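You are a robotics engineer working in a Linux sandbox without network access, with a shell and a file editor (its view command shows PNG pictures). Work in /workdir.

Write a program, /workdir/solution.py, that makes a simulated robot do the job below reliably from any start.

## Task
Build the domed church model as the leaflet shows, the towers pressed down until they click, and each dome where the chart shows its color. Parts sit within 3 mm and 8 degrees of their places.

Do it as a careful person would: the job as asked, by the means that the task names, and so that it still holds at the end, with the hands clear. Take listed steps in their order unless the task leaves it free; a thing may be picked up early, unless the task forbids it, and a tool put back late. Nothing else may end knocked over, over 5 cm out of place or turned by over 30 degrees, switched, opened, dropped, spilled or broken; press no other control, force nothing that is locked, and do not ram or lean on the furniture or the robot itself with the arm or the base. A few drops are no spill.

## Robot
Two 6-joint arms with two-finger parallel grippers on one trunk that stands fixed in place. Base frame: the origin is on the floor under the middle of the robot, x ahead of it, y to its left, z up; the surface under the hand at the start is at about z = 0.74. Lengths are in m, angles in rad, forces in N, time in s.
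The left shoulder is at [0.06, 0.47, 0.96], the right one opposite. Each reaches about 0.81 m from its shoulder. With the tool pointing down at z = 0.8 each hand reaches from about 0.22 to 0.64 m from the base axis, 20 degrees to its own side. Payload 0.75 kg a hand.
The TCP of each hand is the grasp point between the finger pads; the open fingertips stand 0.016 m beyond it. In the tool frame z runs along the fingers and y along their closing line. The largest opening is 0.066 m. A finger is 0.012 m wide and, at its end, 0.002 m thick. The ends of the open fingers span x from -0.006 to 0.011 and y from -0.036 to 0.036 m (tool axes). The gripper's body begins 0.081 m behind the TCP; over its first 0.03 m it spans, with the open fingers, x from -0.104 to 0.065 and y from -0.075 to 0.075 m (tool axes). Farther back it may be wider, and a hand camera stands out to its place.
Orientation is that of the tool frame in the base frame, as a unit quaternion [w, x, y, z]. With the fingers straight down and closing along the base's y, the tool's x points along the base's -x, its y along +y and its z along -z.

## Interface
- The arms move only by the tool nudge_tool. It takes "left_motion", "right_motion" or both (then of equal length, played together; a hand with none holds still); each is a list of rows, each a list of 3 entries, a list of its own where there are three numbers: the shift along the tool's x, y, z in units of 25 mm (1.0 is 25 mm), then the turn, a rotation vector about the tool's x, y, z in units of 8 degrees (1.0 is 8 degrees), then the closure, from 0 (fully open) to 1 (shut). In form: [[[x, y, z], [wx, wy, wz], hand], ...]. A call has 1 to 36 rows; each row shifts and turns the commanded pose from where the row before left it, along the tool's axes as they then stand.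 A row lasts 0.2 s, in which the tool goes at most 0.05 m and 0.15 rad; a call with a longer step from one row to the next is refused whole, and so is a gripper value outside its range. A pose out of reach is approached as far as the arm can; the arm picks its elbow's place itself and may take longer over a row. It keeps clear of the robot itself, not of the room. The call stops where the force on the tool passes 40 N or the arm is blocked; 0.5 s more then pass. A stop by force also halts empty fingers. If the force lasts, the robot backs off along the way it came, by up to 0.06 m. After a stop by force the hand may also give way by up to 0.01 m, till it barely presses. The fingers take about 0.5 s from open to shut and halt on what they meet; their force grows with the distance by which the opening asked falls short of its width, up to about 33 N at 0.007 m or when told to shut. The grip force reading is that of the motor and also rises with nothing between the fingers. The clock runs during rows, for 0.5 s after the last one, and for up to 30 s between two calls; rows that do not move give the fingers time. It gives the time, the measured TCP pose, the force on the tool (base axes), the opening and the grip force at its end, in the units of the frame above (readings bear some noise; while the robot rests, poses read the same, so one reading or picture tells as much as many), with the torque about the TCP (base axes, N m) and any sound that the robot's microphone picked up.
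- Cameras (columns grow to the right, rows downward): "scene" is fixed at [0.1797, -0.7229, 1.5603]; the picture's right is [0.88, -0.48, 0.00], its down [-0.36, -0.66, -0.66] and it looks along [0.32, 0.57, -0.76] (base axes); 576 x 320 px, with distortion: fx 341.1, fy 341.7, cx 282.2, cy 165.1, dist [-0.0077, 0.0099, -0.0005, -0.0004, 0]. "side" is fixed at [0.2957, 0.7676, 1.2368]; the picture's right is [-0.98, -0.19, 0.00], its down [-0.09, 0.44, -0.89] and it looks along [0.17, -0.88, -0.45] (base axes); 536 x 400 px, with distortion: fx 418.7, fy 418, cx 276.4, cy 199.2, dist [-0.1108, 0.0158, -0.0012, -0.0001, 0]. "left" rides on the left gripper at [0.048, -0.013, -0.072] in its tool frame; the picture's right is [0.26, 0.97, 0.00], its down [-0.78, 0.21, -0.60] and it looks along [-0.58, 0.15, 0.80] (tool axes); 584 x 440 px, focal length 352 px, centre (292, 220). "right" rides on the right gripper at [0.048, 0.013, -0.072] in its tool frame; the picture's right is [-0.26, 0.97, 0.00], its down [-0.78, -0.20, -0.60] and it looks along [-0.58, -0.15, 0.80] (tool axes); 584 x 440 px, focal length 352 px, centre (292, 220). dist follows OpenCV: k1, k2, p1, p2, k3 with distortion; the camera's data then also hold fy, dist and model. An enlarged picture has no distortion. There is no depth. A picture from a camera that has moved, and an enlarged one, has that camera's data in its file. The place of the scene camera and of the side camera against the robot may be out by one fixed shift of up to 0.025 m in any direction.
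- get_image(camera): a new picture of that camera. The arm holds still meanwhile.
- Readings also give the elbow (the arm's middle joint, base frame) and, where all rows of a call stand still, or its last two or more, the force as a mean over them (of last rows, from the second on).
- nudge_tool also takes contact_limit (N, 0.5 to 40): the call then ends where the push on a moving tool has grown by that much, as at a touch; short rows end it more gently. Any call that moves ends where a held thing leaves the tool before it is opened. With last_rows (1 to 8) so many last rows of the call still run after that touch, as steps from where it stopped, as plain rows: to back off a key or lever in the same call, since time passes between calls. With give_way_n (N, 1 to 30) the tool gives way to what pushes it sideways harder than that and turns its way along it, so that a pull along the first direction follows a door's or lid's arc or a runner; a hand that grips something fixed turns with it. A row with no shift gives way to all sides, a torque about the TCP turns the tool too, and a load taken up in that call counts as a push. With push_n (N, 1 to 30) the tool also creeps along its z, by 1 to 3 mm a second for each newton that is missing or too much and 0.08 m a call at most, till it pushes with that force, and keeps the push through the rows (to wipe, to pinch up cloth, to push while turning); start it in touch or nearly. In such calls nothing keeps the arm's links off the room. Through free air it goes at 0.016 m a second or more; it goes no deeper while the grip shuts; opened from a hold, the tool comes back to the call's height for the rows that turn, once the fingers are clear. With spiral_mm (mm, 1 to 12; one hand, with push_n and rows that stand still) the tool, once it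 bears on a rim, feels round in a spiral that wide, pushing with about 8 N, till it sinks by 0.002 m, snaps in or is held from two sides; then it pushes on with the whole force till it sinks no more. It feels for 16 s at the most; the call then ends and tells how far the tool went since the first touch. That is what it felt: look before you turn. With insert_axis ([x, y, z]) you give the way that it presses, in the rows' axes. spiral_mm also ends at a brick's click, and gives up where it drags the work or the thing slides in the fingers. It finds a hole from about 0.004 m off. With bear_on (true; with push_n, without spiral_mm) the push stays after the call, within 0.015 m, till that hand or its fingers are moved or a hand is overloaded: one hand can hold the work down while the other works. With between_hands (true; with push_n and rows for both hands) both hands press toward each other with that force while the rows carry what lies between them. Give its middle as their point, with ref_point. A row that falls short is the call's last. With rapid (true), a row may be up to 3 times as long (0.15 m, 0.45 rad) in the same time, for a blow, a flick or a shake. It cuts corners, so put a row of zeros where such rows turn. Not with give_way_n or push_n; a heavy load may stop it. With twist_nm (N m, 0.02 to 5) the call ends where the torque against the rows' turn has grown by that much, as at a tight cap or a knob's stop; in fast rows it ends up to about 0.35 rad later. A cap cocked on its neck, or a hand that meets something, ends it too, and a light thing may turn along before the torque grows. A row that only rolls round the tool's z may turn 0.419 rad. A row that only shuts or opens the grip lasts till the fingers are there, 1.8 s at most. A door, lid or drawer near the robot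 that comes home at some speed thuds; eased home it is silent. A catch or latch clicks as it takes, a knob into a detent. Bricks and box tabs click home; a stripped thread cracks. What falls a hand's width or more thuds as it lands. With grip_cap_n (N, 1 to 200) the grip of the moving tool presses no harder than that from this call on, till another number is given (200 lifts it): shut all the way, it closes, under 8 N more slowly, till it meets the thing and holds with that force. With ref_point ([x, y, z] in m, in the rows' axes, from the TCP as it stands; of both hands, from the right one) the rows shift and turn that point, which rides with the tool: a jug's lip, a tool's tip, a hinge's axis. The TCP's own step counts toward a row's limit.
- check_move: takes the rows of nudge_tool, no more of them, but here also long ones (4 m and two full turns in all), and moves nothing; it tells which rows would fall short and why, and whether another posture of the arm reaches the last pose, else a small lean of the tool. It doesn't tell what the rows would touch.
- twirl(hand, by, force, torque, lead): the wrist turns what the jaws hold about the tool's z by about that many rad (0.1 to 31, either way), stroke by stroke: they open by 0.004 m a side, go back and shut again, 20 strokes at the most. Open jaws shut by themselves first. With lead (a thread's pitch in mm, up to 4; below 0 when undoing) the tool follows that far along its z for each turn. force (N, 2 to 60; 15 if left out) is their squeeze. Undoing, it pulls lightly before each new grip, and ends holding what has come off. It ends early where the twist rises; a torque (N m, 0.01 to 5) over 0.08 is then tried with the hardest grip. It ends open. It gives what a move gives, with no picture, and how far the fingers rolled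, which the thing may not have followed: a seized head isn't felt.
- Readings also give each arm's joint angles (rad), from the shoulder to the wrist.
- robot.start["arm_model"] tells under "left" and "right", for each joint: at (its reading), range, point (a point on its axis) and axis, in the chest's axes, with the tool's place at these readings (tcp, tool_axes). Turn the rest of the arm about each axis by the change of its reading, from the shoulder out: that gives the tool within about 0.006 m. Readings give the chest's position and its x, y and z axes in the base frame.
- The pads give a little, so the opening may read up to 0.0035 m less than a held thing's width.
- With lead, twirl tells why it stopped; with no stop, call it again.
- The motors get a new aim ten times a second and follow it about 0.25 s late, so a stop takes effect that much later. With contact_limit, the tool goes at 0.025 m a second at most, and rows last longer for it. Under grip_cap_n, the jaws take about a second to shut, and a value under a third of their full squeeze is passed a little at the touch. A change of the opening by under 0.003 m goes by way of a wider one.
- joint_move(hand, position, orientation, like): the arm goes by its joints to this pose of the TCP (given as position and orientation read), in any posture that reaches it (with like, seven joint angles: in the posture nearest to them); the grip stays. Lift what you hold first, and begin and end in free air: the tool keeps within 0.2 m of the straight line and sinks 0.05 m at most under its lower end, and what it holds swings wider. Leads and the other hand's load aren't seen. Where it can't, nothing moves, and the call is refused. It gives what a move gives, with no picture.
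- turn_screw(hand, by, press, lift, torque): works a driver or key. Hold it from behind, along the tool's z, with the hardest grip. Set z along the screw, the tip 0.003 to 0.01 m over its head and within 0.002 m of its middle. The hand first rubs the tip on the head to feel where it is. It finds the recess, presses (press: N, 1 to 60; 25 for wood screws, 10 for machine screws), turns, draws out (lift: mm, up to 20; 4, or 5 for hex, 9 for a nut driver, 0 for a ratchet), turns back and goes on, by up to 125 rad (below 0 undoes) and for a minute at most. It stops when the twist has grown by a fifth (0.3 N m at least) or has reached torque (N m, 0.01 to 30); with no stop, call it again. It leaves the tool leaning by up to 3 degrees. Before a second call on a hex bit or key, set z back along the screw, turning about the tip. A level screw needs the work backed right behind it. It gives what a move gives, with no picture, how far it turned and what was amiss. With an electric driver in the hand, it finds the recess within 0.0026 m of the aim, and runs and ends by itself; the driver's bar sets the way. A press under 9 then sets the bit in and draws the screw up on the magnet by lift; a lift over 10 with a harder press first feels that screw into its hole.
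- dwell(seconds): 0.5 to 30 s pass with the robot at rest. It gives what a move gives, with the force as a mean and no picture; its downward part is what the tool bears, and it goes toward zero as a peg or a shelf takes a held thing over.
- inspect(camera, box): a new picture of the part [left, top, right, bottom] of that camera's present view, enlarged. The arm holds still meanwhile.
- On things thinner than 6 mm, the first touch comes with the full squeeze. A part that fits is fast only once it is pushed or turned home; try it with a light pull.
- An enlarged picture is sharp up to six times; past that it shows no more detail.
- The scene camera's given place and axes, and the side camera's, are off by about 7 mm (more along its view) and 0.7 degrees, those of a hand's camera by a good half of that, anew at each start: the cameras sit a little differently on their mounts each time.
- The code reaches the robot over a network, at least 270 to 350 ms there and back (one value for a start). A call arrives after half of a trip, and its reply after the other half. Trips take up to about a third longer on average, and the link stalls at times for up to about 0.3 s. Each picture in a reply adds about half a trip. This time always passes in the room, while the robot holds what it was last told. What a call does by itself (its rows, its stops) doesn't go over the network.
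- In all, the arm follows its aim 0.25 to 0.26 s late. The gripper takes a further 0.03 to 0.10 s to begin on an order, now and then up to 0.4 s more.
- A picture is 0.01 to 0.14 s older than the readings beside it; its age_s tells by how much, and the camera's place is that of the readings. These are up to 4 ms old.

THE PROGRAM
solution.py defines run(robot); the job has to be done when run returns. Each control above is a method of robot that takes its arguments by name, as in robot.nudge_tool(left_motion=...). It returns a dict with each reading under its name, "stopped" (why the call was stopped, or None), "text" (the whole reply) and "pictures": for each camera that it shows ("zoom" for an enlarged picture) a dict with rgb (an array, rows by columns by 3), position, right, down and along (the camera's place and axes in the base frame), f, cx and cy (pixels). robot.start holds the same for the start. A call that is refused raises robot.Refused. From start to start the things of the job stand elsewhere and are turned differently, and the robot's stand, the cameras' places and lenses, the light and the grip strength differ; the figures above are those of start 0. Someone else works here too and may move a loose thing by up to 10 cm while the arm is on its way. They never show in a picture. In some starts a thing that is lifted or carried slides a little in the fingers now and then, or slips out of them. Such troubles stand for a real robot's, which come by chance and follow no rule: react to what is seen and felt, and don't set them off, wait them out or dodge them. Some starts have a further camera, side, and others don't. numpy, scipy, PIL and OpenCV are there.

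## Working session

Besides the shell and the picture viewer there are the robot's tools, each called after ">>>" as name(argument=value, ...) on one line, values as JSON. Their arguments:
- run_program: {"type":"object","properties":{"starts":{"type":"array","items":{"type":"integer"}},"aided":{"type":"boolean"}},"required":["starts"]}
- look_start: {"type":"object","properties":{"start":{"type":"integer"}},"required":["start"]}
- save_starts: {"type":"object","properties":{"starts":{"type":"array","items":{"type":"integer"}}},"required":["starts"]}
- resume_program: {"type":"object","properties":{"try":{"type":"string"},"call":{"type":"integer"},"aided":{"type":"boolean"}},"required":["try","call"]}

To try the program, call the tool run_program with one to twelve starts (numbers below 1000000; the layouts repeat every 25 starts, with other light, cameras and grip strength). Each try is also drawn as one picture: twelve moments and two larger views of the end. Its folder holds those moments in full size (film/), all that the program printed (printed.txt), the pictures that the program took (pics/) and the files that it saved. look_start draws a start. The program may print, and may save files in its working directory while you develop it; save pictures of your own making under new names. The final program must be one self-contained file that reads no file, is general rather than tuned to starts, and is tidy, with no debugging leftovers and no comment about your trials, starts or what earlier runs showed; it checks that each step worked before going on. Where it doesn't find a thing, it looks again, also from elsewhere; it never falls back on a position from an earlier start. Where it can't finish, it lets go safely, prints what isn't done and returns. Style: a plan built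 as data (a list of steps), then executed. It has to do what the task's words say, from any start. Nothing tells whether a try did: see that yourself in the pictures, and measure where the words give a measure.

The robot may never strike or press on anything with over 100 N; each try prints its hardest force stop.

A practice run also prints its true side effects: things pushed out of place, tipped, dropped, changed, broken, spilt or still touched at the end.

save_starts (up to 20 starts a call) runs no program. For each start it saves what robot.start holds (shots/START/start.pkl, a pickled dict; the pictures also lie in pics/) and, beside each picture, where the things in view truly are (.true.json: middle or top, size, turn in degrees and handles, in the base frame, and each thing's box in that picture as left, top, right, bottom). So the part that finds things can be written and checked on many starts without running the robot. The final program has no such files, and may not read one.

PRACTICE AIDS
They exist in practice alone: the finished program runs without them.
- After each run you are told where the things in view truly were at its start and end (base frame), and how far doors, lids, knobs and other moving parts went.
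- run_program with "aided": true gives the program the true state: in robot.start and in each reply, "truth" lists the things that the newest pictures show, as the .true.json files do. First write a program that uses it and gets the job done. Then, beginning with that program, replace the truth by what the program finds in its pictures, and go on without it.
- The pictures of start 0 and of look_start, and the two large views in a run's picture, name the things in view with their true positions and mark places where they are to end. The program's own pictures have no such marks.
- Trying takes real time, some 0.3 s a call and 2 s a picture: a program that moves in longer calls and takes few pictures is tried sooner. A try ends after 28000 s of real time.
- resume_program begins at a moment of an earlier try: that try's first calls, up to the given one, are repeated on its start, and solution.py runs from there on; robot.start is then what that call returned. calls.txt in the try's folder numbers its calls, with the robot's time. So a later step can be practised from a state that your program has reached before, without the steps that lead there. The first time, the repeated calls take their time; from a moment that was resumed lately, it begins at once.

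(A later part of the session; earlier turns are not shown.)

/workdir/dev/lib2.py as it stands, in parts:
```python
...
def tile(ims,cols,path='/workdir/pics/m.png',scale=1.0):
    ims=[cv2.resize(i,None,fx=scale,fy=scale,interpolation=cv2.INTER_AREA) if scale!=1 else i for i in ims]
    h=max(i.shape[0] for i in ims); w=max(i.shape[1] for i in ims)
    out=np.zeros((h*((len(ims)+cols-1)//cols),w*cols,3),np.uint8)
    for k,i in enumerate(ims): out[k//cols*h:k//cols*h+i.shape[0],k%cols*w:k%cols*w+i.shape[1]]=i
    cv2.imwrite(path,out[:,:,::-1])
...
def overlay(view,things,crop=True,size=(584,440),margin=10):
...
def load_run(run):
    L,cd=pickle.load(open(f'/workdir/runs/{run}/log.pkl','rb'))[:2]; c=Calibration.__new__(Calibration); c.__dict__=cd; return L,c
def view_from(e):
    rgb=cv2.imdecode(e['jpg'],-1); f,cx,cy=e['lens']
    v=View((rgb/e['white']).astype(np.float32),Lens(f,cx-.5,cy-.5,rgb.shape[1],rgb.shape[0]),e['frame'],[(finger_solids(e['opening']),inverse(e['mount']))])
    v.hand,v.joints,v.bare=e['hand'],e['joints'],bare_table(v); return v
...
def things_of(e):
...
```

>>> run_program(starts=[1,2,3,5,6,7,8,10,11,12], aided=true)

```text
start 1: the program ran to its end; ended at 2649 s after 1464 calls; force stops 0; side effects: none; picture: runs/033_start1/film.png
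truly, at the start (base frame, m): church model base middle [0.515, -0.129, 0.763], turned -91.0 degrees; small dome middle [0.339, -0.395, 0.766], turned 101.0 degrees; small dome middle [0.511, 0.185, 0.766], turned -140.0 degrees; small dome middle [0.487, -0.318, 0.766], turned 173.0 degrees; small dome middle [0.36, 0.218, 0.766], turned 87.0 degrees; large dome middle [0.623, 0.166, 0.77], turned -137.0 degrees; large dome middle [0.545, -0.414, 0.77], turned 92.0 degrees; large dome middle [0.345, -0.016, 0.77], turned -3.0 degrees; large dome middle [0.594, -0.337, 0.77], turned 126.0 degrees; tent spire middle [0.675, -0.276, 0.773], turned 15.0 degrees; top dome middle [0.44, -0.455, 0.763], turned -141.0 degrees; model tree middle [0.345, 0.13, 0.762], turned -117.0 degrees; short tower middle [0.607, 0.098, 0.767], turned -53.0 degrees; short tower middle [0.535, -0.471, 0.767], turned 30.0 degrees; short tower middle [0.394, 0.053, 0.767], turned 99.0 degrees; short tower middle [0.339, -0.119, 0.767], turned -78.0 degrees
truly, at the end (base frame, m): church model base middle [0.516, -0.129, 0.763], turned -91.0 degrees; small dome middle [0.595, -0.077, 0.846], turned 153.0 degrees; small dome middle [0.593, -0.217, 0.846], turned 131.0 degrees; small dome middle [0.455, -0.076, 0.846], turned -156.0 degrees; small dome middle [0.453, -0.216, 0.846], turned 35.0 degrees; large dome middle [0.594, -0.147, 0.872], turned 119.0 degrees; large dome middle [0.525, -0.076, 0.872], turned 123.0 degrees; large dome middle [0.523, -0.216, 0.872], turned -28.0 degrees; large dome middle [0.454, -0.145, 0.872], turned 152.0 degrees; tent spire middle [0.524, -0.146, 0.892], turned -2.0 degrees; top dome middle [0.524, -0.146, 0.939], turned -105.0 degrees; model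 tree middle [0.425, -0.023, 0.776], turned -127.0 degrees; short tower middle [0.593, -0.217, 0.802], turned -136.0 degrees; short tower middle [0.453, -0.215, 0.802], turned -1.0 degrees; short tower middle [0.595, -0.077, 0.802], turned 89.0 degrees; short tower middle [0.455, -0.075, 0.802], turned -46.0 degrees
built; 20; pics; 188; real 2515s cpu 61s mem 308;  116 TROUBLE the short tower is not where it was #16 scores

start 2: the program ran to its end; ended at 4190 s after 2114 calls; force stops 0; side effects: none; picture: runs/033_start2/film.png
truly, at the start (base frame, m): church model base middle [0.545, -0.072, 0.763], turned 93.0 degrees; small dome middle [0.672, -0.329, 0.766], turned 149.0 degrees; small dome middle [0.645, 0.161, 0.766], turned 55.0 degrees; small dome middle [0.423, -0.427, 0.766], turned -148.0 degrees; small dome middle [0.326, -0.008, 0.766], turned 76.0 degrees; large dome middle [0.503, 0.18, 0.77], turned -50.0 degrees; large dome middle [0.483, -0.271, 0.77], turned -39.0 degrees; large dome middle [0.346, 0.095, 0.77], turned 13.0 degrees; large dome middle [0.351, -0.253, 0.77], turned -71.0 degrees; tent spire middle [0.376, -0.331, 0.773], turned 17.0 degrees; top dome middle [0.289, -0.286, 0.763], turned 93.0 degrees; model tree middle [0.712, 0.221, 0.762], turned -16.0 degrees; short tower middle [0.565, 0.13, 0.767], turned -94.0 degrees; short tower middle [0.565, -0.277, 0.767], turned -180.0 degrees; short tower middle [0.454, 0.241, 0.767], turned 3.0 degrees; short tower middle [0.425, -0.28, 0.767], turned 88.0 degrees
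truly, at the end (base frame, m): church model base middle [0.545, -0.072, 0.763], turned 93.0 degrees; small dome middle [0.469, -0.129, 0.846], turned 175.0 degrees; small dome middle [0.462, 0.011, 0.846], turned 32.0 degrees; small dome middle [0.609, -0.121, 0.846], turned -80.0 degrees; small dome middle [0.602, 0.018, 0.846], turned 80.0 degrees; large dome middle [0.303, -0.063, 0.77], turned -80.0 degrees; large dome middle [0.539, -0.125, 0.872], turned -18.0 degrees; large dome middle [0.532, 0.015, 0.872], turned -3.0 degrees; large dome middle [0.606, -0.051, 0.872], turned -34.0 degrees; tent spire middle [0.376, -0.331, 0.773], turned 17.0 degrees; top dome middle [0.289, -0.286, 0.763], turned 93.0 degrees; model tree middle [0.712, 0.221, 0.762], turned -16.0 degrees; short tower middle [0.462, 0.011, 0.802], turned -132.0 degrees; short tower middle [0.609, -0.121, 0.802], turned -178.0 degrees; short tower middle [0.602, 0.019, 0.802], turned 3.0 degrees; short tower middle [0.47, -0.128, 0.802], turned 92.0 degrees
built; 15; pics; 366; real 3937s cpu 106s mem 307; 1217 TROUBLE the pink dome is not where it was #79 scores [0; 1734 TROUBLE the teal dome does not sit well #117 scores [0.; 1866 TROUBLE the teal dome is not where it was #135 scores [; 2465 TROUBLE the blue dome does not sit well #178 scores [0.; 2906 TROUBLE the red dome cannot be made out in the fingers

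start 3: the program ran to its end; ended at 4828 s after 2509 calls; force stops 1, the hardest at 40 N; side effects: none; picture: runs/033_start3/film.png
truly, at the start (base frame, m): church model base middle [0.514, -0.242, 0.763], turned 84.0 degrees; small dome middle [0.354, -0.477, 0.766], turned -119.0 degrees; small dome middle [0.632, -0.044, 0.766], turned 156.0 degrees; small dome middle [0.373, -0.617, 0.766], turned -14.0 degrees; small dome middle [0.483, 0.048, 0.766], turned -179.0 degrees; large dome middle [0.315, -0.139, 0.77], turned -94.0 degrees; large dome middle [0.711, -0.488, 0.77], turned -74.0 degrees; large dome middle [0.312, -0.038, 0.77], turned -92.0 degrees; large dome middle [0.687, -0.315, 0.77], turned -24.0 degrees; tent spire middle [0.475, -0.558, 0.773], turned 159.0 degrees; top dome middle [0.693, -0.436, 0.763], turned 92.0 degrees; model tree middle [0.398, 0.138, 0.762], turned -98.0 degrees; short tower middle [0.557, 0.064, 0.767], turned -112.0 degrees; short tower middle [0.33, -0.301, 0.767], turned -64.0 degrees; short tower middle [0.543, 0.14, 0.767], turned 79.0 degrees; short tower middle [0.381, -0.562, 0.767], turned -25.0 degrees
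truly, at the end (base frame, m): church model base middle [0.515, -0.242, 0.763], turned 84.0 degrees; small dome middle [0.431, -0.286, 0.846], turned -91.0 degrees; small dome middle [0.446, -0.147, 0.846], turned 111.0 degrees; small dome middle [0.57, -0.301, 0.846], turned 32.0 degrees; small dome middle [0.585, -0.162, 0.846], turned 155.0 degrees; large dome middle [0.439, -0.216, 0.872], turned -113.0 degrees; large dome middle [0.501, -0.293, 0.872], turned -34.0 degrees; large dome middle [0.515, -0.154, 0.872], turned -115.0 degrees; large dome middle [0.577, -0.231, 0.872], turned -37.0 degrees; tent spire middle [0.508, -0.224, 0.892], turned 173.0 degrees; top dome middle [0.508, -0.224, 0.939], turned 122.0 degrees; model tree middle [0.595, -0.356, 0.776], turned 76.0 degrees; short tower middle [0.431, -0.286, 0.802], turned 174.0 degrees; short tower middle [0.57, -0.301, 0.802], turned -96.0 degrees; short tower middle [0.585, -0.162, 0.802], turned -7.0 degrees; short tower middle [0.446, -0.147, 0.802], turned -6.0 degrees
built; 20; pics; 403; real 4371s cpu 102s mem 308; 1312 TROUBLE stopped in row 20 (right hand): the held thing ; 1518 TROUBLE the teal dome is not where it was #107 scores [; 1649 TROUBLE the teal dome is not where it was #124 scores [; 1783 TROUBLE the teal dome is not where it was #141 scores [; 2032 TROUBLE the teal dome is not where it was #161 scores [

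start 5: the program ran to its end; ended at 3440 s after 1740 calls; force stops 0; side effects: none; picture: runs/033_start5/film.png
truly, at the start (base frame, m): church model base middle [0.53, 0.005, 0.763], turned -90.0 degrees; small dome middle [0.655, -0.361, 0.766], turned -74.0 degrees; small dome middle [0.314, 0.141, 0.766], turned 130.0 degrees; small dome middle [0.494, -0.334, 0.766], turned 87.0 degrees; small dome middle [0.619, 0.224, 0.766], turned -112.0 degrees; large dome middle [0.349, 0.073, 0.77], turned -154.0 degrees; large dome middle [0.403, -0.232, 0.77], turned -123.0 degrees; large dome middle [0.517, 0.194, 0.77], turned -114.0 degrees; large dome middle [0.335, -0.282, 0.77], turned 107.0 degrees; tent spire middle [0.628, -0.293, 0.773], turned -116.0 degrees; top dome middle [0.562, -0.42, 0.763], turned 49.0 degrees; model tree middle [0.441, 0.222, 0.762], turned -86.0 degrees; short tower middle [0.343, 0.345, 0.767], turned 15.0 degrees; short tower middle [0.355, -0.065, 0.767], turned 103.0 degrees; short tower middle [0.319, -0.006, 0.767], turned 100.0 degrees; short tower middle [0.321, -0.35, 0.767], turned -173.0 degrees
truly, at the end (base frame, m): church model base middle [0.531, 0.005, 0.763], turned -90.0 degrees; small dome middle [0.61, 0.058, 0.846], turned -16.0 degrees; small dome middle [0.609, -0.083, 0.846], turned 122.0 degrees; small dome middle [0.47, 0.058, 0.846], turned 109.0 degrees; small dome middle [0.47, -0.082, 0.846], turned -133.0 degrees; large dome middle [0.61, -0.012, 0.872], turned -159.0 degrees; large dome middle [0.54, 0.058, 0.872], turned -57.0 degrees; large dome middle [0.539, -0.082, 0.872], turned 157.0 degrees; large dome middle [0.47, -0.012, 0.872], turned 103.0 degrees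; tent spire middle [0.54, -0.012, 0.892], turned -91.0 degrees; top dome middle [0.54, -0.012, 0.939], turned 55.0 degrees; model tree middle [0.44, 0.11, 0.776], turned -103.0 degrees; short tower middle [0.61, 0.058, 0.802], turned 45.0 degrees; short tower middle [0.609, -0.082, 0.802], turned 134.0 degrees; short tower middle [0.47, 0.058, 0.802], turned 90.0 degrees; short tower middle [0.469, -0.082, 0.802], turned 135.0 degrees
built; 20; pics; 256; real 3219s cpu 70s mem 311;  283 TROUBLE the short tower is not where it was #23 scores ;  505 TROUBLE the short tower does not click #44 scores [0.61; 1258 TROUBLE the tall tower is not held as it should be #97 ; 1434 TROUBLE the tall tower is not held as it should be #117; 2726 TROUBLE the blue dome does not sit well #195 scores [0.

start 6: the program crashed; ended at 3346 s after 1795 calls; force stops 0; side effects: none; picture: runs/033_start6/film.png
truly, at the start (base frame, m): church model base middle [0.467, -0.161, 0.763], turned -90.0 degrees; small dome middle [0.268, -0.41, 0.766], turned -149.0 degrees; small dome middle [0.412, 0.106, 0.766], turned -101.0 degrees; small dome middle [0.268, -0.282, 0.766], turned -110.0 degrees; small dome middle [0.276, 0.043, 0.766], turned -179.0 degrees; large dome middle [0.294, -0.118, 0.77], turned 47.0 degrees; large dome middle [0.457, -0.377, 0.77], turned -112.0 degrees; large dome middle [0.529, 0.041, 0.77], turned -93.0 degrees; large dome middle [0.639, -0.4, 0.77], turned -150.0 degrees; tent spire middle [0.467, -0.48, 0.773], turned 53.0 degrees; top dome middle [0.434, -0.321, 0.763], turned 82.0 degrees; model tree middle [0.631, 0.047, 0.762], turned -57.0 degrees; short tower middle [0.352, 0.076, 0.767], turned -99.0 degrees; short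 tower middle [0.345, -0.535, 0.767], turned -171.0 degrees; short tower middle [0.311, 0.193, 0.767], turned 146.0 degrees; short tower middle [0.345, -0.334, 0.767], turned -122.0 degrees
truly, at the end (base frame, m): church model base middle [0.467, -0.16, 0.763], turned -90.0 degrees; small dome middle [0.545, -0.108, 0.846], turned -174.0 degrees; small dome middle [0.545, -0.248, 0.846], turned -178.0 degrees; small dome middle [0.405, -0.108, 0.846], turned -104.0 degrees; small dome middle [0.405, -0.248, 0.846], turned 143.0 degrees; large dome middle [0.545, -0.178, 0.872], turned 30.0 degrees; large dome middle [0.475, -0.108, 0.872], turned -49.0 degrees; large dome middle [0.475, -0.248, 0.872], turned -144.0 degrees; large dome middle [0.405, -0.178, 0.872], turned -169.0 degrees; tent spire middle [0.475, -0.178, 0.892], turned 90.0 degrees; top dome middle [0.434, -0.321, 0.763], turned 82.0 degrees; model tree middle [0.285, 0.13, 0.755], turned 16.0 degrees; short tower middle [0.545, -0.108, 0.802], turned -135.0 degrees; short tower middle [0.405, -0.248, 0.802], turned -135.0 degrees; short tower middle [0.545, -0.248, 0.802], turned 90.0 degrees; short tower middle [0.405, -0.108, 0.802], turned -90.0 degrees
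built; 18; pics; 252; real 3250s cpu 70s mem 305; 1424 TROUBLE the pink dome does not sit well #96 scores [0.4; 1768 TROUBLE the green dome cannot be made out in the finger; 2148 TROUBLE the blue dome is not where it was #153 scores [; 2354 TROUBLE the orange dome is not where it was #175 scores; 2593 TROUBLE the orange dome does not sit well #197 scores [
Traceback (most recent call last):
  File "solution.py", line 1844, in run
    try: _run(robot)
         ~~~~^^^^^^^
  File "solution.py", line 1768, in run
    Builder(robot).build()
    ~~~~~~~~~~~~~~~~~~~~^^
  File "solution.py", line 1746, in build
    self.clear_hand()
    ~~~~~~~~~~~~~~~^^
  File "solution.py", line 1724, in clear_hand
    self.rise(0.05)
    ~~~~~~~~~^^^^^^
  File "solution.py", line 1500, in rise
    self.arm.follow(self.planner.ascent(self.busy, tool, tool[2, 3] + height, 0)[1:], 0.025)
    ~~~~~~~~~~~~~~~^^^^^^^^^^^^^^^^^^^^^^^^^^^^^^^^^^^^^^^^^^^^^^^^^^^^^^^^^^^^^^^^^^^^^^^^^
  File "solution.py", line 824, in follow
    self.turn_joints(np.diff([here, *eased([here, *path], step)], axis=0), rest=2)
                                     ~~~~~^^^^^^^^^^^^^^^^^^^^^
  File "solution.py", line 735, in eased
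    count = int(1.5 * along[-1] / step) + 1
            ~~~^^^^^^^^^^^^^^^^^^^^^^^^
ValueError: cannot convert float NaN to integer

start 7: the program crashed; ended at 2071 s after 1121 calls; force stops 0; side effects: church dome blue is still touched; picture: runs/033_start7/film.png
truly, at the start (base frame, m): church model base middle [0.537, -0.015, 0.763], turned -1.0 degrees; small dome middle [0.333, -0.1, 0.766], turned 127.0 degrees; small dome middle [0.322, 0.006, 0.766], turned -127.0 degrees; small dome middle [0.364, -0.339, 0.766], turned -152.0 degrees; small dome middle [0.388, 0.282, 0.766], turned -100.0 degrees; large dome middle [0.354, 0.211, 0.77], turned -41.0 degrees; large dome middle [0.408, -0.213, 0.77], turned 5.0 degrees; large dome middle [0.457, 0.278, 0.77], turned 72.0 degrees; large dome middle [0.575, -0.221, 0.77], turned 77.0 degrees; tent spire middle [0.431, -0.294, 0.773], turned -23.0 degrees; top dome middle [0.595, -0.325, 0.763], turned 68.0 degrees; model tree middle [0.473, 0.177, 0.762], turned -128.0 degrees; short tower middle [0.628, 0.146, 0.767], turned 42.0 degrees; short tower middle [0.521, -0.259, 0.767], turned -179.0 degrees; short tower middle [0.647, 0.316, 0.767], turned -76.0 degrees; short tower middle [0.526, -0.35, 0.767], turned 22.0 degrees
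truly, at the end (base frame, m): church model base middle [0.537, -0.016, 0.763], turned -1.0 degrees; small dome middle [0.486, 0.064, 0.846], turned 150.0 degrees; small dome middle [0.627, 0.061, 0.846], turned -75.0 degrees; small dome middle [0.484, -0.076, 0.846], turned -142.0 degrees; small dome middle [0.623, -0.079, 0.846], turned -154.0 degrees; large dome middle [0.354, 0.211, 0.77], turned -41.0 degrees; large dome middle [0.408, -0.213, 0.77], turned 5.0 degrees; large dome middle [0.622, -0.004, 0.885], turned 4.0 degrees; large dome middle [0.575, -0.221, 0.77], turned 77.0 degrees; tent spire middle [0.431, -0.294, 0.773], turned -23.0 degrees; top dome middle [0.595, -0.325, 0.763], turned 68.0 degrees; model tree middle [0.473, 0.177, 0.762], turned -128.0 degrees; short tower middle [0.626, 0.061, 0.802], turned 44.0 degrees; short tower middle [0.484, -0.076, 0.802], turned 178.0 degrees; short tower middle [0.486, 0.064, 0.802], turned -91.0 degrees; short tower middle [0.624, -0.079, 0.802], turned -2.0 degrees
not sit well #122 scores [0.
Traceback (most recent call last):
  File "solution.py", line 1844, in run
    try: _run(robot)
         ~~~~^^^^^^^
  File "solution.py", line 1768, in run
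    Builder(robot).build()
    ~~~~~~~~~~~~~~~~~~~~^^
  File "solution.py", line 1747, in build
    while not self.work():
              ~~~~~~~~~^^
  File "solution.py", line 1736, in work
    self.mount(hold, goal)
    ~~~~~~~~~~^^^^^^^^^^^^
  File "solution.py", line 1783, in g
    r=f(self,*a,**k)
  File "solution.py", line 1691, in mount
    site, trail = self.thread(step, self.sight_on(step, site, 4 * MM))
                  ~~~~~~~~~~~^^^^^^^^^^^^^^^^^^^^^^^^^^^^^^^^^^^^^^^^^
  File "solution.py", line 1680, in thread
    arm.descend(self.load.frame[:3, 3], carry(site, np.r_[aside, step.peg] * MM), peg + 0.003)
    ~~~~~~~~~~~^^^^^^^^^^^^^^^^^^^^^^^^^^^^^^^^^^^^^^^^^^^^^^^^^^^^^^^^^^^^^^^^^^^^^^^^^^^^^^^
  File "solution.py", line 1783, in g
    r=f(self,*a,**k)
  File "solution.py", line 854, in descend
    self.play(list(self.rows_to(within_length(self.hand, shifted(self.aim, -axes @ step)))), 1)
              ~~~~^^^^^^^^^^^^^^^^^^^^^^^^^^^^^^^^^^^^^^^^^^^^^^^^^^^^^^^^^^^^^^^^^^^^^^^^^
  File "solution.py", line 794, in rows_to
    twist = twist_between(self.aim, aim)
  File "solution.py", line 75, in twist_between
    return np.r_[end[:3, 3] - start[:3, 3], rot_vector(end[:3, :3] @ start[:3, :3].T)]
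                                            ~~~~~~~~~~^^^^^^^^^^^^^^^^^^^^^^^^^^^^^^^
  File "solution.py", line 42, in rot_vector
    return Rotation.from_matrix(matrix[:3, :3]).as_rotvec()
           ~~~~~~~~~~~~~~~~~~~~^^^^^^^^^^^^^^^^
  File "scipy/spatial/transform/_rotation.pyx", line 1159, in scipy.spatial.transform._rotation.Rotation.from_matrix
numpy.linalg.LinAlgError: SVD did not converge

start 8: the program ran to its end; ended at 2780 s after 1557 calls; force stops 0; side effects: none; picture: runs/033_start8/film.png
truly, at the start (base frame, m): church model base middle [0.474, -0.005, 0.763], turned -17.0 degrees; small dome middle [0.372, -0.195, 0.766], turned -104.0 degrees; small dome middle [0.57, 0.413, 0.766], turned 158.0 degrees; small dome middle [0.663, -0.253, 0.766], turned 93.0 degrees; small dome middle [0.319, 0.248, 0.766], turned -47.0 degrees; large dome middle [0.569, 0.187, 0.77], turned 158.0 degrees; large dome middle [0.416, -0.333, 0.77], turned -150.0 degrees; large dome middle [0.335, 0.365, 0.77], turned 112.0 degrees; large dome middle [0.482, -0.199, 0.77], turned 50.0 degrees; tent spire middle [0.491, -0.413, 0.773], turned 104.0 degrees; top dome middle [0.43, -0.271, 0.763], turned 105.0 degrees; model tree middle [0.422, 0.305, 0.762], turned -53.0 degrees; short tower middle [0.499, 0.246, 0.767], turned 56.0 degrees; short tower middle [0.572, -0.343, 0.767], turned -62.0 degrees; short tower middle [0.395, 0.433, 0.767], turned 82.0 degrees; short tower middle [0.494, -0.258, 0.767], turned 8.0 degrees
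truly, at the end (base frame, m): church model base middle [0.475, -0.005, 0.763], turned -17.0 degrees; small dome middle [0.448, 0.085, 0.846], turned -61.0 degrees; small dome middle [0.582, 0.044, 0.846], turned 99.0 degrees; small dome middle [0.406, -0.048, 0.846], turned 129.0 degrees; small dome middle [0.54, -0.09, 0.846], turned -89.0 degrees; large dome middle [0.515, 0.065, 0.872], turned 146.0 degrees; large dome middle [0.427, 0.018, 0.872], turned -128.0 degrees; large dome middle [0.561, -0.023, 0.872], turned 39.0 degrees; large dome middle [0.473, -0.069, 0.872], turned 75.0 degrees; tent spire middle [0.494, -0.002, 0.892], turned 117.0 degrees; top dome middle [0.494, -0.003, 0.939], turned 91.0 degrees; model tree middle [0.348, -0.061, 0.776], turned -59.0 degrees; short tower middle [0.448, 0.085, 0.802], turned 27.0 degrees; short tower middle [0.54, -0.09, 0.802], turned -17.0 degrees; short tower middle [0.582, 0.044, 0.802], turned 73.0 degrees; short tower middle [0.406, -0.048, 0.802], turned -18.0 degrees
built; 20; pics; 173; real 2821s cpu 58s mem 309

start 10: the program ran to its end; ended at 3913 s after 1912 calls; force stops 0; side effects: none; picture: runs/033_start10/film.png
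truly, at the start (base frame, m): church model base middle [0.517, -0.111, 0.763], turned -90.0 degrees; small dome middle [0.698, -0.275, 0.766], turned 26.0 degrees; small dome middle [0.615, 0.072, 0.766], turned 47.0 degrees; small dome middle [0.489, -0.35, 0.766], turned -106.0 degrees; small dome middle [0.35, 0.099, 0.766], turned -65.0 degrees; large dome middle [0.485, 0.27, 0.77], turned -153.0 degrees; large dome middle [0.353, -0.331, 0.77], turned 128.0 degrees; large dome middle [0.351, 0.025, 0.77], turned 17.0 degrees; large dome middle [0.31, -0.068, 0.77], turned -94.0 degrees; tent spire middle [0.67, -0.11, 0.773], turned -47.0 degrees; top dome middle [0.419, -0.335, 0.763], turned 140.0 degrees; model tree middle [0.487, 0.33, 0.762], turned 161.0 degrees; short tower middle [0.405, 0.218, 0.767], turned -108.0 degrees; short tower middle [0.58, -0.325, 0.767], turned -154.0 degrees; short tower middle [0.407, 0.343, 0.767], turned 139.0 degrees; short tower middle [0.52, -0.289, 0.767], turned -46.0 degrees
truly, at the end (base frame, m): church model base middle [0.517, -0.11, 0.763], turned -90.0 degrees; small dome middle [0.595, -0.058, 0.846], turned 46.0 degrees; small dome middle [0.596, -0.198, 0.846], turned -15.0 degrees; small dome middle [0.456, -0.058, 0.846], turned -72.0 degrees; small dome middle [0.456, -0.198, 0.846], turned -85.0 degrees; large dome middle [0.595, -0.128, 0.872], turned 158.0 degrees; large dome middle [0.525, -0.058, 0.872], turned 166.0 degrees; large dome middle [0.525, -0.198, 0.872], turned 1.0 degrees; large dome middle [0.456, -0.128, 0.872], turned -86.0 degrees; tent spire middle [0.67, -0.11, 0.773], turned -47.0 degrees; top dome middle [0.419, -0.335, 0.763], turned 140.0 degrees; model tree middle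 [0.487, 0.33, 0.762], turned 161.0 degrees; short tower middle [0.595, -0.198, 0.802], turned 135.0 degrees; short tower middle [0.455, -0.198, 0.802], turned -135.0 degrees; short tower middle [0.595, -0.058, 0.802], turned 89.0 degrees; short tower middle [0.455, -0.058, 0.802], turned 0.0 degrees
built; 17; pics; 350; real 3432s cpu 89s mem 309; 2132 TROUBLE the orange dome is not where it was #132 scores; 2275 TROUBLE the orange dome is not where it was #150 scores; 2417 TROUBLE the orange dome is not where it was #168 scores; 2610 TROUBLE no grip gets the tent spire to its place #189 s; 2734 TROUBLE no grip gets the tent spire to its place #205 s

start 11: the program ran to its end; ended at 4294 s after 2170 calls; force stops 0; side effects: none; picture: runs/033_start11/film.png
truly, at the start (base frame, m): church model base middle [0.467, -0.061, 0.763], turned -90.0 degrees; small dome middle [0.589, -0.387, 0.766], turned -145.0 degrees; small dome middle [0.356, 0.147, 0.766], turned -39.0 degrees; small dome middle [0.512, -0.385, 0.766], turned 1.0 degrees; small dome middle [0.497, 0.313, 0.766], turned 18.0 degrees; large dome middle [0.444, 0.107, 0.77], turned -18.0 degrees; large dome middle [0.289, -0.226, 0.77], turned -120.0 degrees; large dome middle [0.578, 0.128, 0.77], turned 105.0 degrees; large dome middle [0.302, -0.3, 0.77], turned -150.0 degrees; tent spire middle [0.271, -0.144, 0.773], turned -69.0 degrees; top dome middle [0.473, -0.261, 0.763], turned 21.0 degrees; model tree middle [0.396, 0.275, 0.762], turned 149.0 degrees; short tower middle [0.419, 0.167, 0.767], turned 40.0 degrees; short tower middle [0.487, -0.443, 0.767], turned -76.0 degrees; short tower middle [0.285, -0.071, 0.767], turned -84.0 degrees; short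 tower middle [0.316, -0.468, 0.767], turned 109.0 degrees
truly, at the end (base frame, m): church model base middle [0.467, -0.06, 0.763], turned -90.0 degrees; small dome middle [0.545, -0.008, 0.846], turned -134.0 degrees; small dome middle [0.546, -0.148, 0.846], turned -87.0 degrees; small dome middle [0.405, -0.008, 0.846], turned 38.0 degrees; small dome middle [0.405, -0.148, 0.846], turned -74.0 degrees; large dome middle [0.545, -0.077, 0.872], turned -82.0 degrees; large dome middle [0.475, -0.008, 0.872], turned -130.0 degrees; large dome middle [0.475, -0.148, 0.872], turned 16.0 degrees; large dome middle [0.405, -0.078, 0.872], turned -143.0 degrees; tent spire middle [0.476, -0.078, 0.892], turned -90.0 degrees; top dome middle [0.476, -0.078, 0.939], turned 27.0 degrees; model tree middle [0.375, 0.044, 0.776], turned 129.0 degrees; short tower middle [0.405, -0.008, 0.802], turned 45.0 degrees; short tower middle [0.545, -0.008, 0.802], turned -91.0 degrees; short tower middle [0.405, -0.148, 0.802], turned -135.0 degrees; short tower middle [0.545, -0.148, 0.802], turned 135.0 degrees
built; 20; pics; 362; real 3890s cpu 88s mem 307;  500 TROUBLE the tall tower is not held as it should be #38 ; 1783 TROUBLE the pink dome is not where it was #118 scores [; 1919 TROUBLE the pink dome is not where it was #136 scores [; 2114 TROUBLE the pink dome does not sit well #157 scores [0.; 2301 TROUBLE the pink dome does not sit well #178 scores [0.

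start 12: the program ran to its end; ended at 1836 s after 724 calls; force stops 0; side effects: none; picture: runs/033_start12/film.png
truly, at the start (base frame, m): church model base middle [0.466, -0.108, 0.763], turned -84.0 degrees; small dome middle [0.28, -0.417, 0.766], turned -65.0 degrees; small dome middle [0.507, 0.192, 0.766], turned 6.0 degrees; small dome middle [0.343, -0.406, 0.766], turned -43.0 degrees; small dome middle [0.35, 0.222, 0.766], turned -161.0 degrees; large dome middle [0.521, 0.302, 0.77], turned 29.0 degrees; large dome middle [0.437, -0.45, 0.77], turned -21.0 degrees; large dome middle [0.503, 0.098, 0.77], turned -116.0 degrees; large dome middle [0.6, -0.407, 0.77], turned 78.0 degrees; tent spire middle [0.284, -0.205, 0.773], turned 33.0 degrees; top dome middle [0.309, -0.314, 0.763], turned -33.0 degrees; model tree middle [0.64, 0.141, 0.762], turned -47.0 degrees; short tower middle [0.332, 0.128, 0.767], turned -163.0 degrees; short tower middle [0.645, -0.034, 0.767], turned -165.0 degrees; short tower middle [0.44, 0.275, 0.767], turned -100.0 degrees; short tower middle [0.647, -0.135, 0.767], turned 160.0 degrees
truly, at the end (base frame, m): church model base middle [0.466, -0.108, 0.763], turned -84.0 degrees; small dome middle [0.28, -0.417, 0.766], turned -65.0 degrees; small dome middle [0.507, 0.192, 0.766], turned 6.0 degrees; small dome middle [0.343, -0.406, 0.766], turned -43.0 degrees; small dome middle [0.35, 0.222, 0.766], turned -161.0 degrees; large dome middle [0.521, 0.302, 0.77], turned 29.0 degrees; large dome middle [0.437, -0.45, 0.77], turned -21.0 degrees; large dome middle [0.503, 0.098, 0.77], turned -116.0 degrees; large dome middle [0.6, -0.407, 0.77], turned 78.0 degrees; tent spire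 middle [0.284, -0.205, 0.773], turned 33.0 degrees; top dome middle [0.309, -0.314, 0.763], turned -33.0 degrees; model tree middle [0.64, 0.141, 0.762], turned -47.0 degrees; short tower middle [0.332, 0.128, 0.767], turned -163.0 degrees; short tower middle [0.645, -0.034, 0.767], turned -165.0 degrees; short tower middle [0.44, 0.275, 0.767], turned -100.0 degrees; short tower middle [0.647, -0.135, 0.767], turned 160.0 degrees
built; 0; pics; 224; real 1446s cpu 47s mem 310;   96 TROUBLE no grip gets the short tower to its place #15 s;  241 TROUBLE no grip gets the short tower to its place #31 s;  372 TROUBLE no grip gets the short tower to its place #47 s;  499 TROUBLE no grip gets the short tower to its place #63 s;  630 TROUBLE no grip gets the short tower to its place #79 s
```

```bash
cd /workdir; for s in 1 2 3 5 6 7 8 10 11 12; do echo "== $s"; grep -E "TROUBLE|HEARD|Not done" runs/033_start$s/trace.txt | cut -c1-190 | awk '{k=$3$4$5$6$7$8; c[k]++; if (c[k]<=3) print}'; done
```

```text
== 1
 116 TROUBLE the short tower is not where it was #16 scores [0.0, 0.01, 0.0] u [1.0800000429153442] tool [390.  51. 843.] w42.9
== 2
1217 TROUBLE the pink dome is not where it was #79 scores [0.49, 0.56, 0.0] u [0.23000000417232513] tool [325.  -7. 835.] w42.7
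1734 TROUBLE the teal dome does not sit well #117 scores [0.46, 0.45, 0.18] u [0.4699999988079071] tool [465.  11. 902.] w42.0
1866 TROUBLE the teal dome is not where it was #135 scores [0.48, 0.25, 0.21] u [0.8999999761581421] tool [464.   9. 868.] w42.8
2465 TROUBLE the blue dome does not sit well #178 scores [0.43, 0.44, 0.17] u [0.27000001072883606] tool [535.  13. 936.] w50.0
2906 TROUBLE the red dome cannot be made out in the fingers #212 scores [0.23, 0.23, 0.14] u [0.2199999988079071] tool [471. -63. 923.] w34.9
3120 TROUBLE the red dome cannot be made out in the fingers #235 scores [0.16, 0.43, 0.14] u [0.20999999344348907] tool [470. -61. 901.] w34.5
3273 TROUBLE no short tower is in sight #253 scores [0.51, 0.47, 0.5] u [0.9300000071525574] tool [ 299.  -48. 1047.] w65.4
3406 TROUBLE no short tower is in sight #269 scores [0.52, 0.46, 0.49] u [1.090000033378601] tool [ 300.  -50. 1048.] w65.4
3534 TROUBLE no short tower is in sight #285 scores [0.52, 0.45, 0.48] u [1.100000023841858] tool [ 300.  -50. 1048.] w65.4
Not done: short tower, red dome, tent spire, tree, gold dome
== 3
1312 TROUBLE stopped in row 20 (right hand): the held thing left the tool; the commanded pose is now th #85 scores [0.34, 0.58, 0.49] u [0.15000000596046448] tool [ 449. -393.  882.] w0.0
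1518 TROUBLE the teal dome is not where it was #107 scores [0.45, 0.52, 0.69] u [0.8199999928474426] tool [627. -45. 838.] w42.8
1649 TROUBLE the teal dome is not where it was #124 scores [0.59, 0.51, 0.69] u [1.1699999570846558] tool [628. -46. 836.] w42.9
1783 TROUBLE the teal dome is not where it was #141 scores [0.58, 0.5, 0.36] u [0.949999988079071] tool [630. -42. 837.] w43.1
2030     HEARD thud
2284 TROUBLE the teal dome does not sit well #183 scores [0.47, 0.49, 0.24] u [0.33000001311302185] tool [ 451. -141.  903.] w42.1
3204 TROUBLE the orange dome is not where it was #281 scores [0.61, 0.36, 0.39] u [1.0499999523162842] tool [ 703. -309.  849.] w50.0
3356 TROUBLE the orange dome is not where it was #299 scores [0.53, 0.28, 0.0] u [0.10999999940395355] tool [ 713. -308.  875.] w49.6
4399 TROUBLE stopped in row 8 (right hand): the force on the tool passed its limit at 40 N (the reading #358 scores [0.53, 0.46, 0.48] u [0.09000000357627869] tool [ 586. -362.  789.] w29.8
== 5
 283 TROUBLE the short tower is not where it was #23 scores [0.0, 0.0, 0.0] u [0.09000000357627869] tool [353. -66. 850.] w42.7
 505     HEARD pop
 505 TROUBLE the short tower does not click #44 scores [0.61, 0.34, 0.57] u [0.10999999940395355] tool [605. -84. 819.] w27.7
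1258 TROUBLE the tall tower is not held as it should be #97 scores [0.5, 0.49, 0.51] u [0.14000000059604645] tool [ 588. -203.  829.] w8.9
1434 TROUBLE the tall tower is not held as it should be #117 scores [0.48, 0.48, 0.48] u [0.14000000059604645] tool [310. -33. 833.] w8.9
2726 TROUBLE the blue dome does not sit well #195 scores [0.52, 0.49, 0.3] u [0.2199999988079071] tool [540. -82. 945.] w49.6
== 6
1424 TROUBLE the pink dome does not sit well #96 scores [0.4, 0.46, 0.54] u [0.05000000074505806] tool [ 407. -248.  902.] w41.9
1768 TROUBLE the green dome cannot be made out in the fingers #126 scores [0.25, 0.27, 0.14] u [0.23000000417232513] tool [ 448. -134.  912.] w34.9
2148 TROUBLE the blue dome is not where it was #153 scores [0.27, 0.36, 0.0] u [0.27000001072883606] tool [277. -68. 908.] w50.0
2354 TROUBLE the orange dome is not where it was #175 scores [0.43, 0.3, 0.16] u [0.23000000417232513] tool [ 649. -415.  845.] w50.1
2593 TROUBLE the orange dome does not sit well #197 scores [0.38, 0.43, 0.34] u [0.07000000029802322] tool [ 407. -179.  926.] w49.7
2764 TROUBLE the orange dome cannot be made out in the fingers #216 scores [0.33, 0.21, 0.12] u [0.10999999940395355] tool [ 400. -167.  942.] w35.0
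3294 TROUBLE the tree is not where it was #248 scores [0.33, 0.34, 0.0] u [0.10999999940395355] tool [345.  32. 953.] w45.0
3332 TROUBLE there is no clear way for the hand #251 scores [0.33, 0.34, 0.0] u [0.10999999940395355] tool [ 282.  347. 1262.] w65.8
3336 TROUBLE there is no clear way for the hand #251 scores [0.33, 0.34, 0.0] u [0.10999999940395355] tool [ 283.  350. 1268.] w65.8
3339 TROUBLE there is no clear way for the hand #251 scores [0.33, 0.34, 0.0] u [0.10999999940395355] tool [ 286.  355. 1277.] w65.8
== 7
 827     HEARD pop
 827 TROUBLE the tall tower does not click #56 scores [0.5, 0.38, 0.5] u [0.28999999165534973] tool [488.   1. 844.] w33.3
1892 TROUBLE the blue dome does not sit well #122 scores [0.36, 0.39, 0.35] u [0.11999999731779099] tool [626.   3. 940.] w49.8
== 8
== 10
2132 TROUBLE the orange dome is not where it was #132 scores [0.31, 0.21, 0.16] u [0.17000000178813934] tool [307. -63. 789.] w49.5
2275 TROUBLE the orange dome is not where it was #150 scores [0.51, 0.24, 0.17] u [0.17000000178813934] tool [309. -66. 790.] w49.5
2417 TROUBLE the orange dome is not where it was #168 scores [0.51, 0.24, 0.18] u [0.15000000596046448] tool [309. -65. 789.] w49.9
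2610 TROUBLE no grip gets the tent spire to its place #189 scores [0.43, 0.44, 0.3] u [0.09000000357627869] tool [ 454. -125.  937.] w49.7
2734 TROUBLE no grip gets the tent spire to its place #205 scores [0.51, 0.47, 0.5] u [1.0] tool [ 301.  -49. 1050.] w65.7
2864 TROUBLE no grip gets the tent spire to its place #221 scores [0.52, 0.48, 0.52] u [1.0] tool [ 300.  -50. 1051.] w65.7
Not done: tent spire, tree, gold dome
== 11
 500 TROUBLE the tall tower is not held as it should be #38 scores [0.43, 0.42, 0.41] u [0.18000000715255737] tool [ 621. -125.  833.] w8.7
1783 TROUBLE the pink dome is not where it was #118 scores [0.31, 0.28, 0.17] u [0.18000000715255737] tool [257. -11. 788.] w42.9
1919 TROUBLE the pink dome is not where it was #136 scores [0.51, 0.29, 0.17] u [0.1599999964237213] tool [257. -10. 788.] w43.0
2114 TROUBLE the pink dome does not sit well #157 scores [0.44, 0.47, 0.56] u [0.05000000074505806] tool [ 409. -146.  908.] w42.2
2301 TROUBLE the pink dome does not sit well #178 scores [0.42, 0.44, 0.55] u [0.05000000074505806] tool [ 406. -146.  910.] w42.1
2488 TROUBLE the pink dome does not sit well #199 scores [0.41, 0.45, 0.6] u [0.05000000074505806] tool [ 406. -145.  910.] w42.0
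2708 TROUBLE the red dome is not where it was #222 scores [0.55, 0.3, 0.16] u [0.15000000596046448] tool [443. 109. 787.] w49.9
3213 TROUBLE the blue dome cannot be made out in the fingers #260 scores [0.18, 0.42, 0.15] u [0.1899999976158142] tool [ 479. -142.  900.] w34.8
3419 TROUBLE the blue dome cannot be made out in the fingers #281 scores [0.33, 0.2, 0.15] u [0.1899999976158142] tool [ 476. -142.  923.] w35.3
3618 TROUBLE the blue dome cannot be made out in the fingers #302 scores [0.35, 0.21, 0.12] u [0.1899999976158142] tool [ 477. -141.  924.] w34.9
== 12
  96 TROUBLE no grip gets the short tower to its place #15 scores [0.78, 0.8, 0.82] u [1.75] tool [ 300.  -48. 1046.] w66.0
 241 TROUBLE no grip gets the short tower to its place #31 scores [0.62, 0.56, 0.57] u [0.10000000149011612] tool [ 300.  -50. 1050.] w66.0
 372 TROUBLE no grip gets the short tower to its place #47 scores [0.64, 0.55, 0.59] u [0.09000000357627869] tool [ 301.  -49. 1050.] w66.0
Not done: short tower, short tower, short tower, short tower, tall tower, tall tower, tall tower, tall tower, central tower, purple dome, pink dome, yellow dome, teal dome, orange dome, gree
```

```bash
cd /workdir; cat dev/lib2.py dev/see.py
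```

```text
import sys,os,pickle,time,glob,json
sys.path.insert(0,'/workdir/dev')
for f in sorted(glob.glob('/workdir/src/*.py')):
    exec(compile(open(f).read(),f,'exec'))
np.set_printoptions(precision=3,suppress=True,linewidth=200)
def load_log(run):
    out=[]
    for e in pickle.load(open(f'/workdir/runs/{run}/log.pkl','rb')):
        if e[0]=='skip': continue
        tag,h,r,P,tw=e; P=dict(P); P['rgb']=cv2.imdecode(P['rgb'],-1); out.append((tag,h,r,P,tw))
    return out
def load_start(n): return pickle.load(open(f'/workdir/shots/{n}/start.pkl','rb'))
def tile(ims,cols,path='/workdir/pics/m.png',scale=1.0):
    ims=[cv2.resize(i,None,fx=scale,fy=scale,interpolation=cv2.INTER_AREA) if scale!=1 else i for i in ims]
    h=max(i.shape[0] for i in ims); w=max(i.shape[1] for i in ims)
    out=np.zeros((h*((len(ims)+cols-1)//cols),w*cols,3),np.uint8)
    for k,i in enumerate(ims): out[k//cols*h:k//cols*h+i.shape[0],k%cols*w:k%cols*w+i.shape[1]]=i
    cv2.imwrite(path,out[:,:,::-1])
def u8(a,gain=(182,165,140)): return np.clip(a*gain,0,255).astype(np.uint8)
def overlay(view,things,crop=True,size=(584,440),margin=10):
    lens=view.lens
    if crop:
        lo,hi=lens.window(np.vstack([carry(things[0][1],s.corners*MM) for s in things[0][0]]),margin)
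        c=(lo+hi)/2; k=min(size[0]/max((hi-lo)[0],1),size[1]/max((hi-lo)[1],1))
    else: c=lens.size/2; k=size[0]/lens.size[0]
    M=np.array([[k,0,size[0]/2-k*c[0]],[0,k,size[1]/2-k*c[1]]])
    im=cv2.warpAffine(view.colour,M,size,flags=cv2.INTER_CUBIC)
    L=Lens(lens.f*k,*(M@np.r_[lens.centre,1]),*size)
    d=draw(L,list(things)+view.foreground,view.frame[2,:3])
    a,b=u8(im),u8(d.colour)
    e=cv2.Canny(b,40,80)>0
    o=a.copy(); o[e]=(0,255,255)
    return a,o,b
class FakeRobot:
    def __init__(s,start): s.start=start
def replay(run):
    n=int(run.split('start')[1]); st=load_start(n); c=Calibration(st); rb=FakeRobot(st); A={h:Arm(rb,h,c) for h in HANDS}; V=[]
    for tag,h,r,P,tw in load_log(run):
        A[h].reply=r; v=A[h].view_of(P); v.tag=tag; V.append(v)
    return st,c,A,V
RUNS=[os.path.basename(p) for p in sorted(glob.glob('/workdir/runs/01[89]_start*'))]
def truth(n):
    d={}
    for f in glob.glob(f'/workdir/shots/{n}/pics/*.true.json'):
        j=json.load(open(f)); j=j if isinstance(j,list) else j['things']
        for t in j: d[(t['name'],tuple(np.round(t['centre'],3)))]=t
    return list(d.values())
def cmap(a): return cv2.applyColorMap(np.uint8(np.clip(a[::-1,::-1],0,1)*255),cv2.COLORMAP_VIRIDIS)[:,:,::-1]
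def load_run(run):
    L,cd=pickle.load(open(f'/workdir/runs/{run}/log.pkl','rb'))[:2]; c=Calibration.__new__(Calibration); c.__dict__=cd; return L,c
def view_from(e):
    rgb=cv2.imdecode(e['jpg'],-1); f,cx,cy=e['lens']
    v=View((rgb/e['white']).astype(np.float32),Lens(f,cx-.5,cy-.5,rgb.shape[1],rgb.shape[0]),e['frame'],[(finger_solids(e['opening']),inverse(e['mount']))])
    v.hand,v.joints,v.bare=e['hand'],e['joints'],bare_table(v); return v
def scene_from(e):
    s=e['scene']; return s and Scene(s[0],tuple(STEPS[i] for i in s[1]),tuple(Part(*p) for p in s[2]),*s[3:])
def things_of(e):
    "things in the camera's axes as measured in this picture"
    sc=scene_from(e); C=inverse(e['frame']); first=[]; load=e['load']
    for c in e['calls']:
        if c[0]=='load': load=(c[1][0],c[2])
        if c[0]=='site': sc=sc._replace(base=c[-1]@inverse(site_in_base(STEPS[c[1]])))
        if c[0]=='part': first.append((KINDS[c[1][0]].solids,C@c[2]))
    if load: first.insert(0,(KINDS[load[0]].solids,inverse(e['mount'])@load[1]))
    return first+[(s,C@f) for s,f in sc.things()]
exec(open('/workdir/dev/lib2.py').read())
run=sys.argv[1]; L,c=load_run(run); ims=[]; mode=sys.argv[2]
for n in sys.argv[3:]:
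    e=L[int(n)]; v=view_from(e); a,o,b=overlay(v,things_of(e),crop='c' in mode,margin=45)
    ims+=[im[::-1,::-1] for k,im in zip('aob',(a,o,b)) if k in mode]
tile(ims,min(len(ims),3 if len(ims)%3==0 or len(ims)>4 else 2),scale=1.0 if len(ims)<=6 else 0.8)
```

```bash
cd /workdir; cat > dev/see2.py <<'E'
exec(open('/workdir/dev/lib2.py').read())
# usage: see2.py mode run:n ...
mode=sys.argv[1]; ims=[]; cache={}
for a in sys.argv[2:]:
    run,n=a.split(':'); run=run if 'start' in run else os.environ.get('R','033')+'_start'+run
    if run not in cache: cache={run:load_run(run)}
    e=cache[run][0][int(n)]; v=view_from(e); r=overlay(v,things_of(e),crop='c' in mode,margin=45)
    for k,im in zip('aob',r):
        if k in mode:
            im=np.ascontiguousarray(im[::-1,::-1]); cv2.putText(im,a,(5,20),0,0.7,(255,0,0),2); ims.append(im)
tile(ims,min(len(ims),3 if len(ims)%3==0 else 4 if len(ims)>4 else 2),scale=1.0 if len(ims)<=6 else 0.75)
E
python dev/see2.py ao 2:79 2:212 10:132 11:118 11:260 6:175
```

```text
(no output)
```

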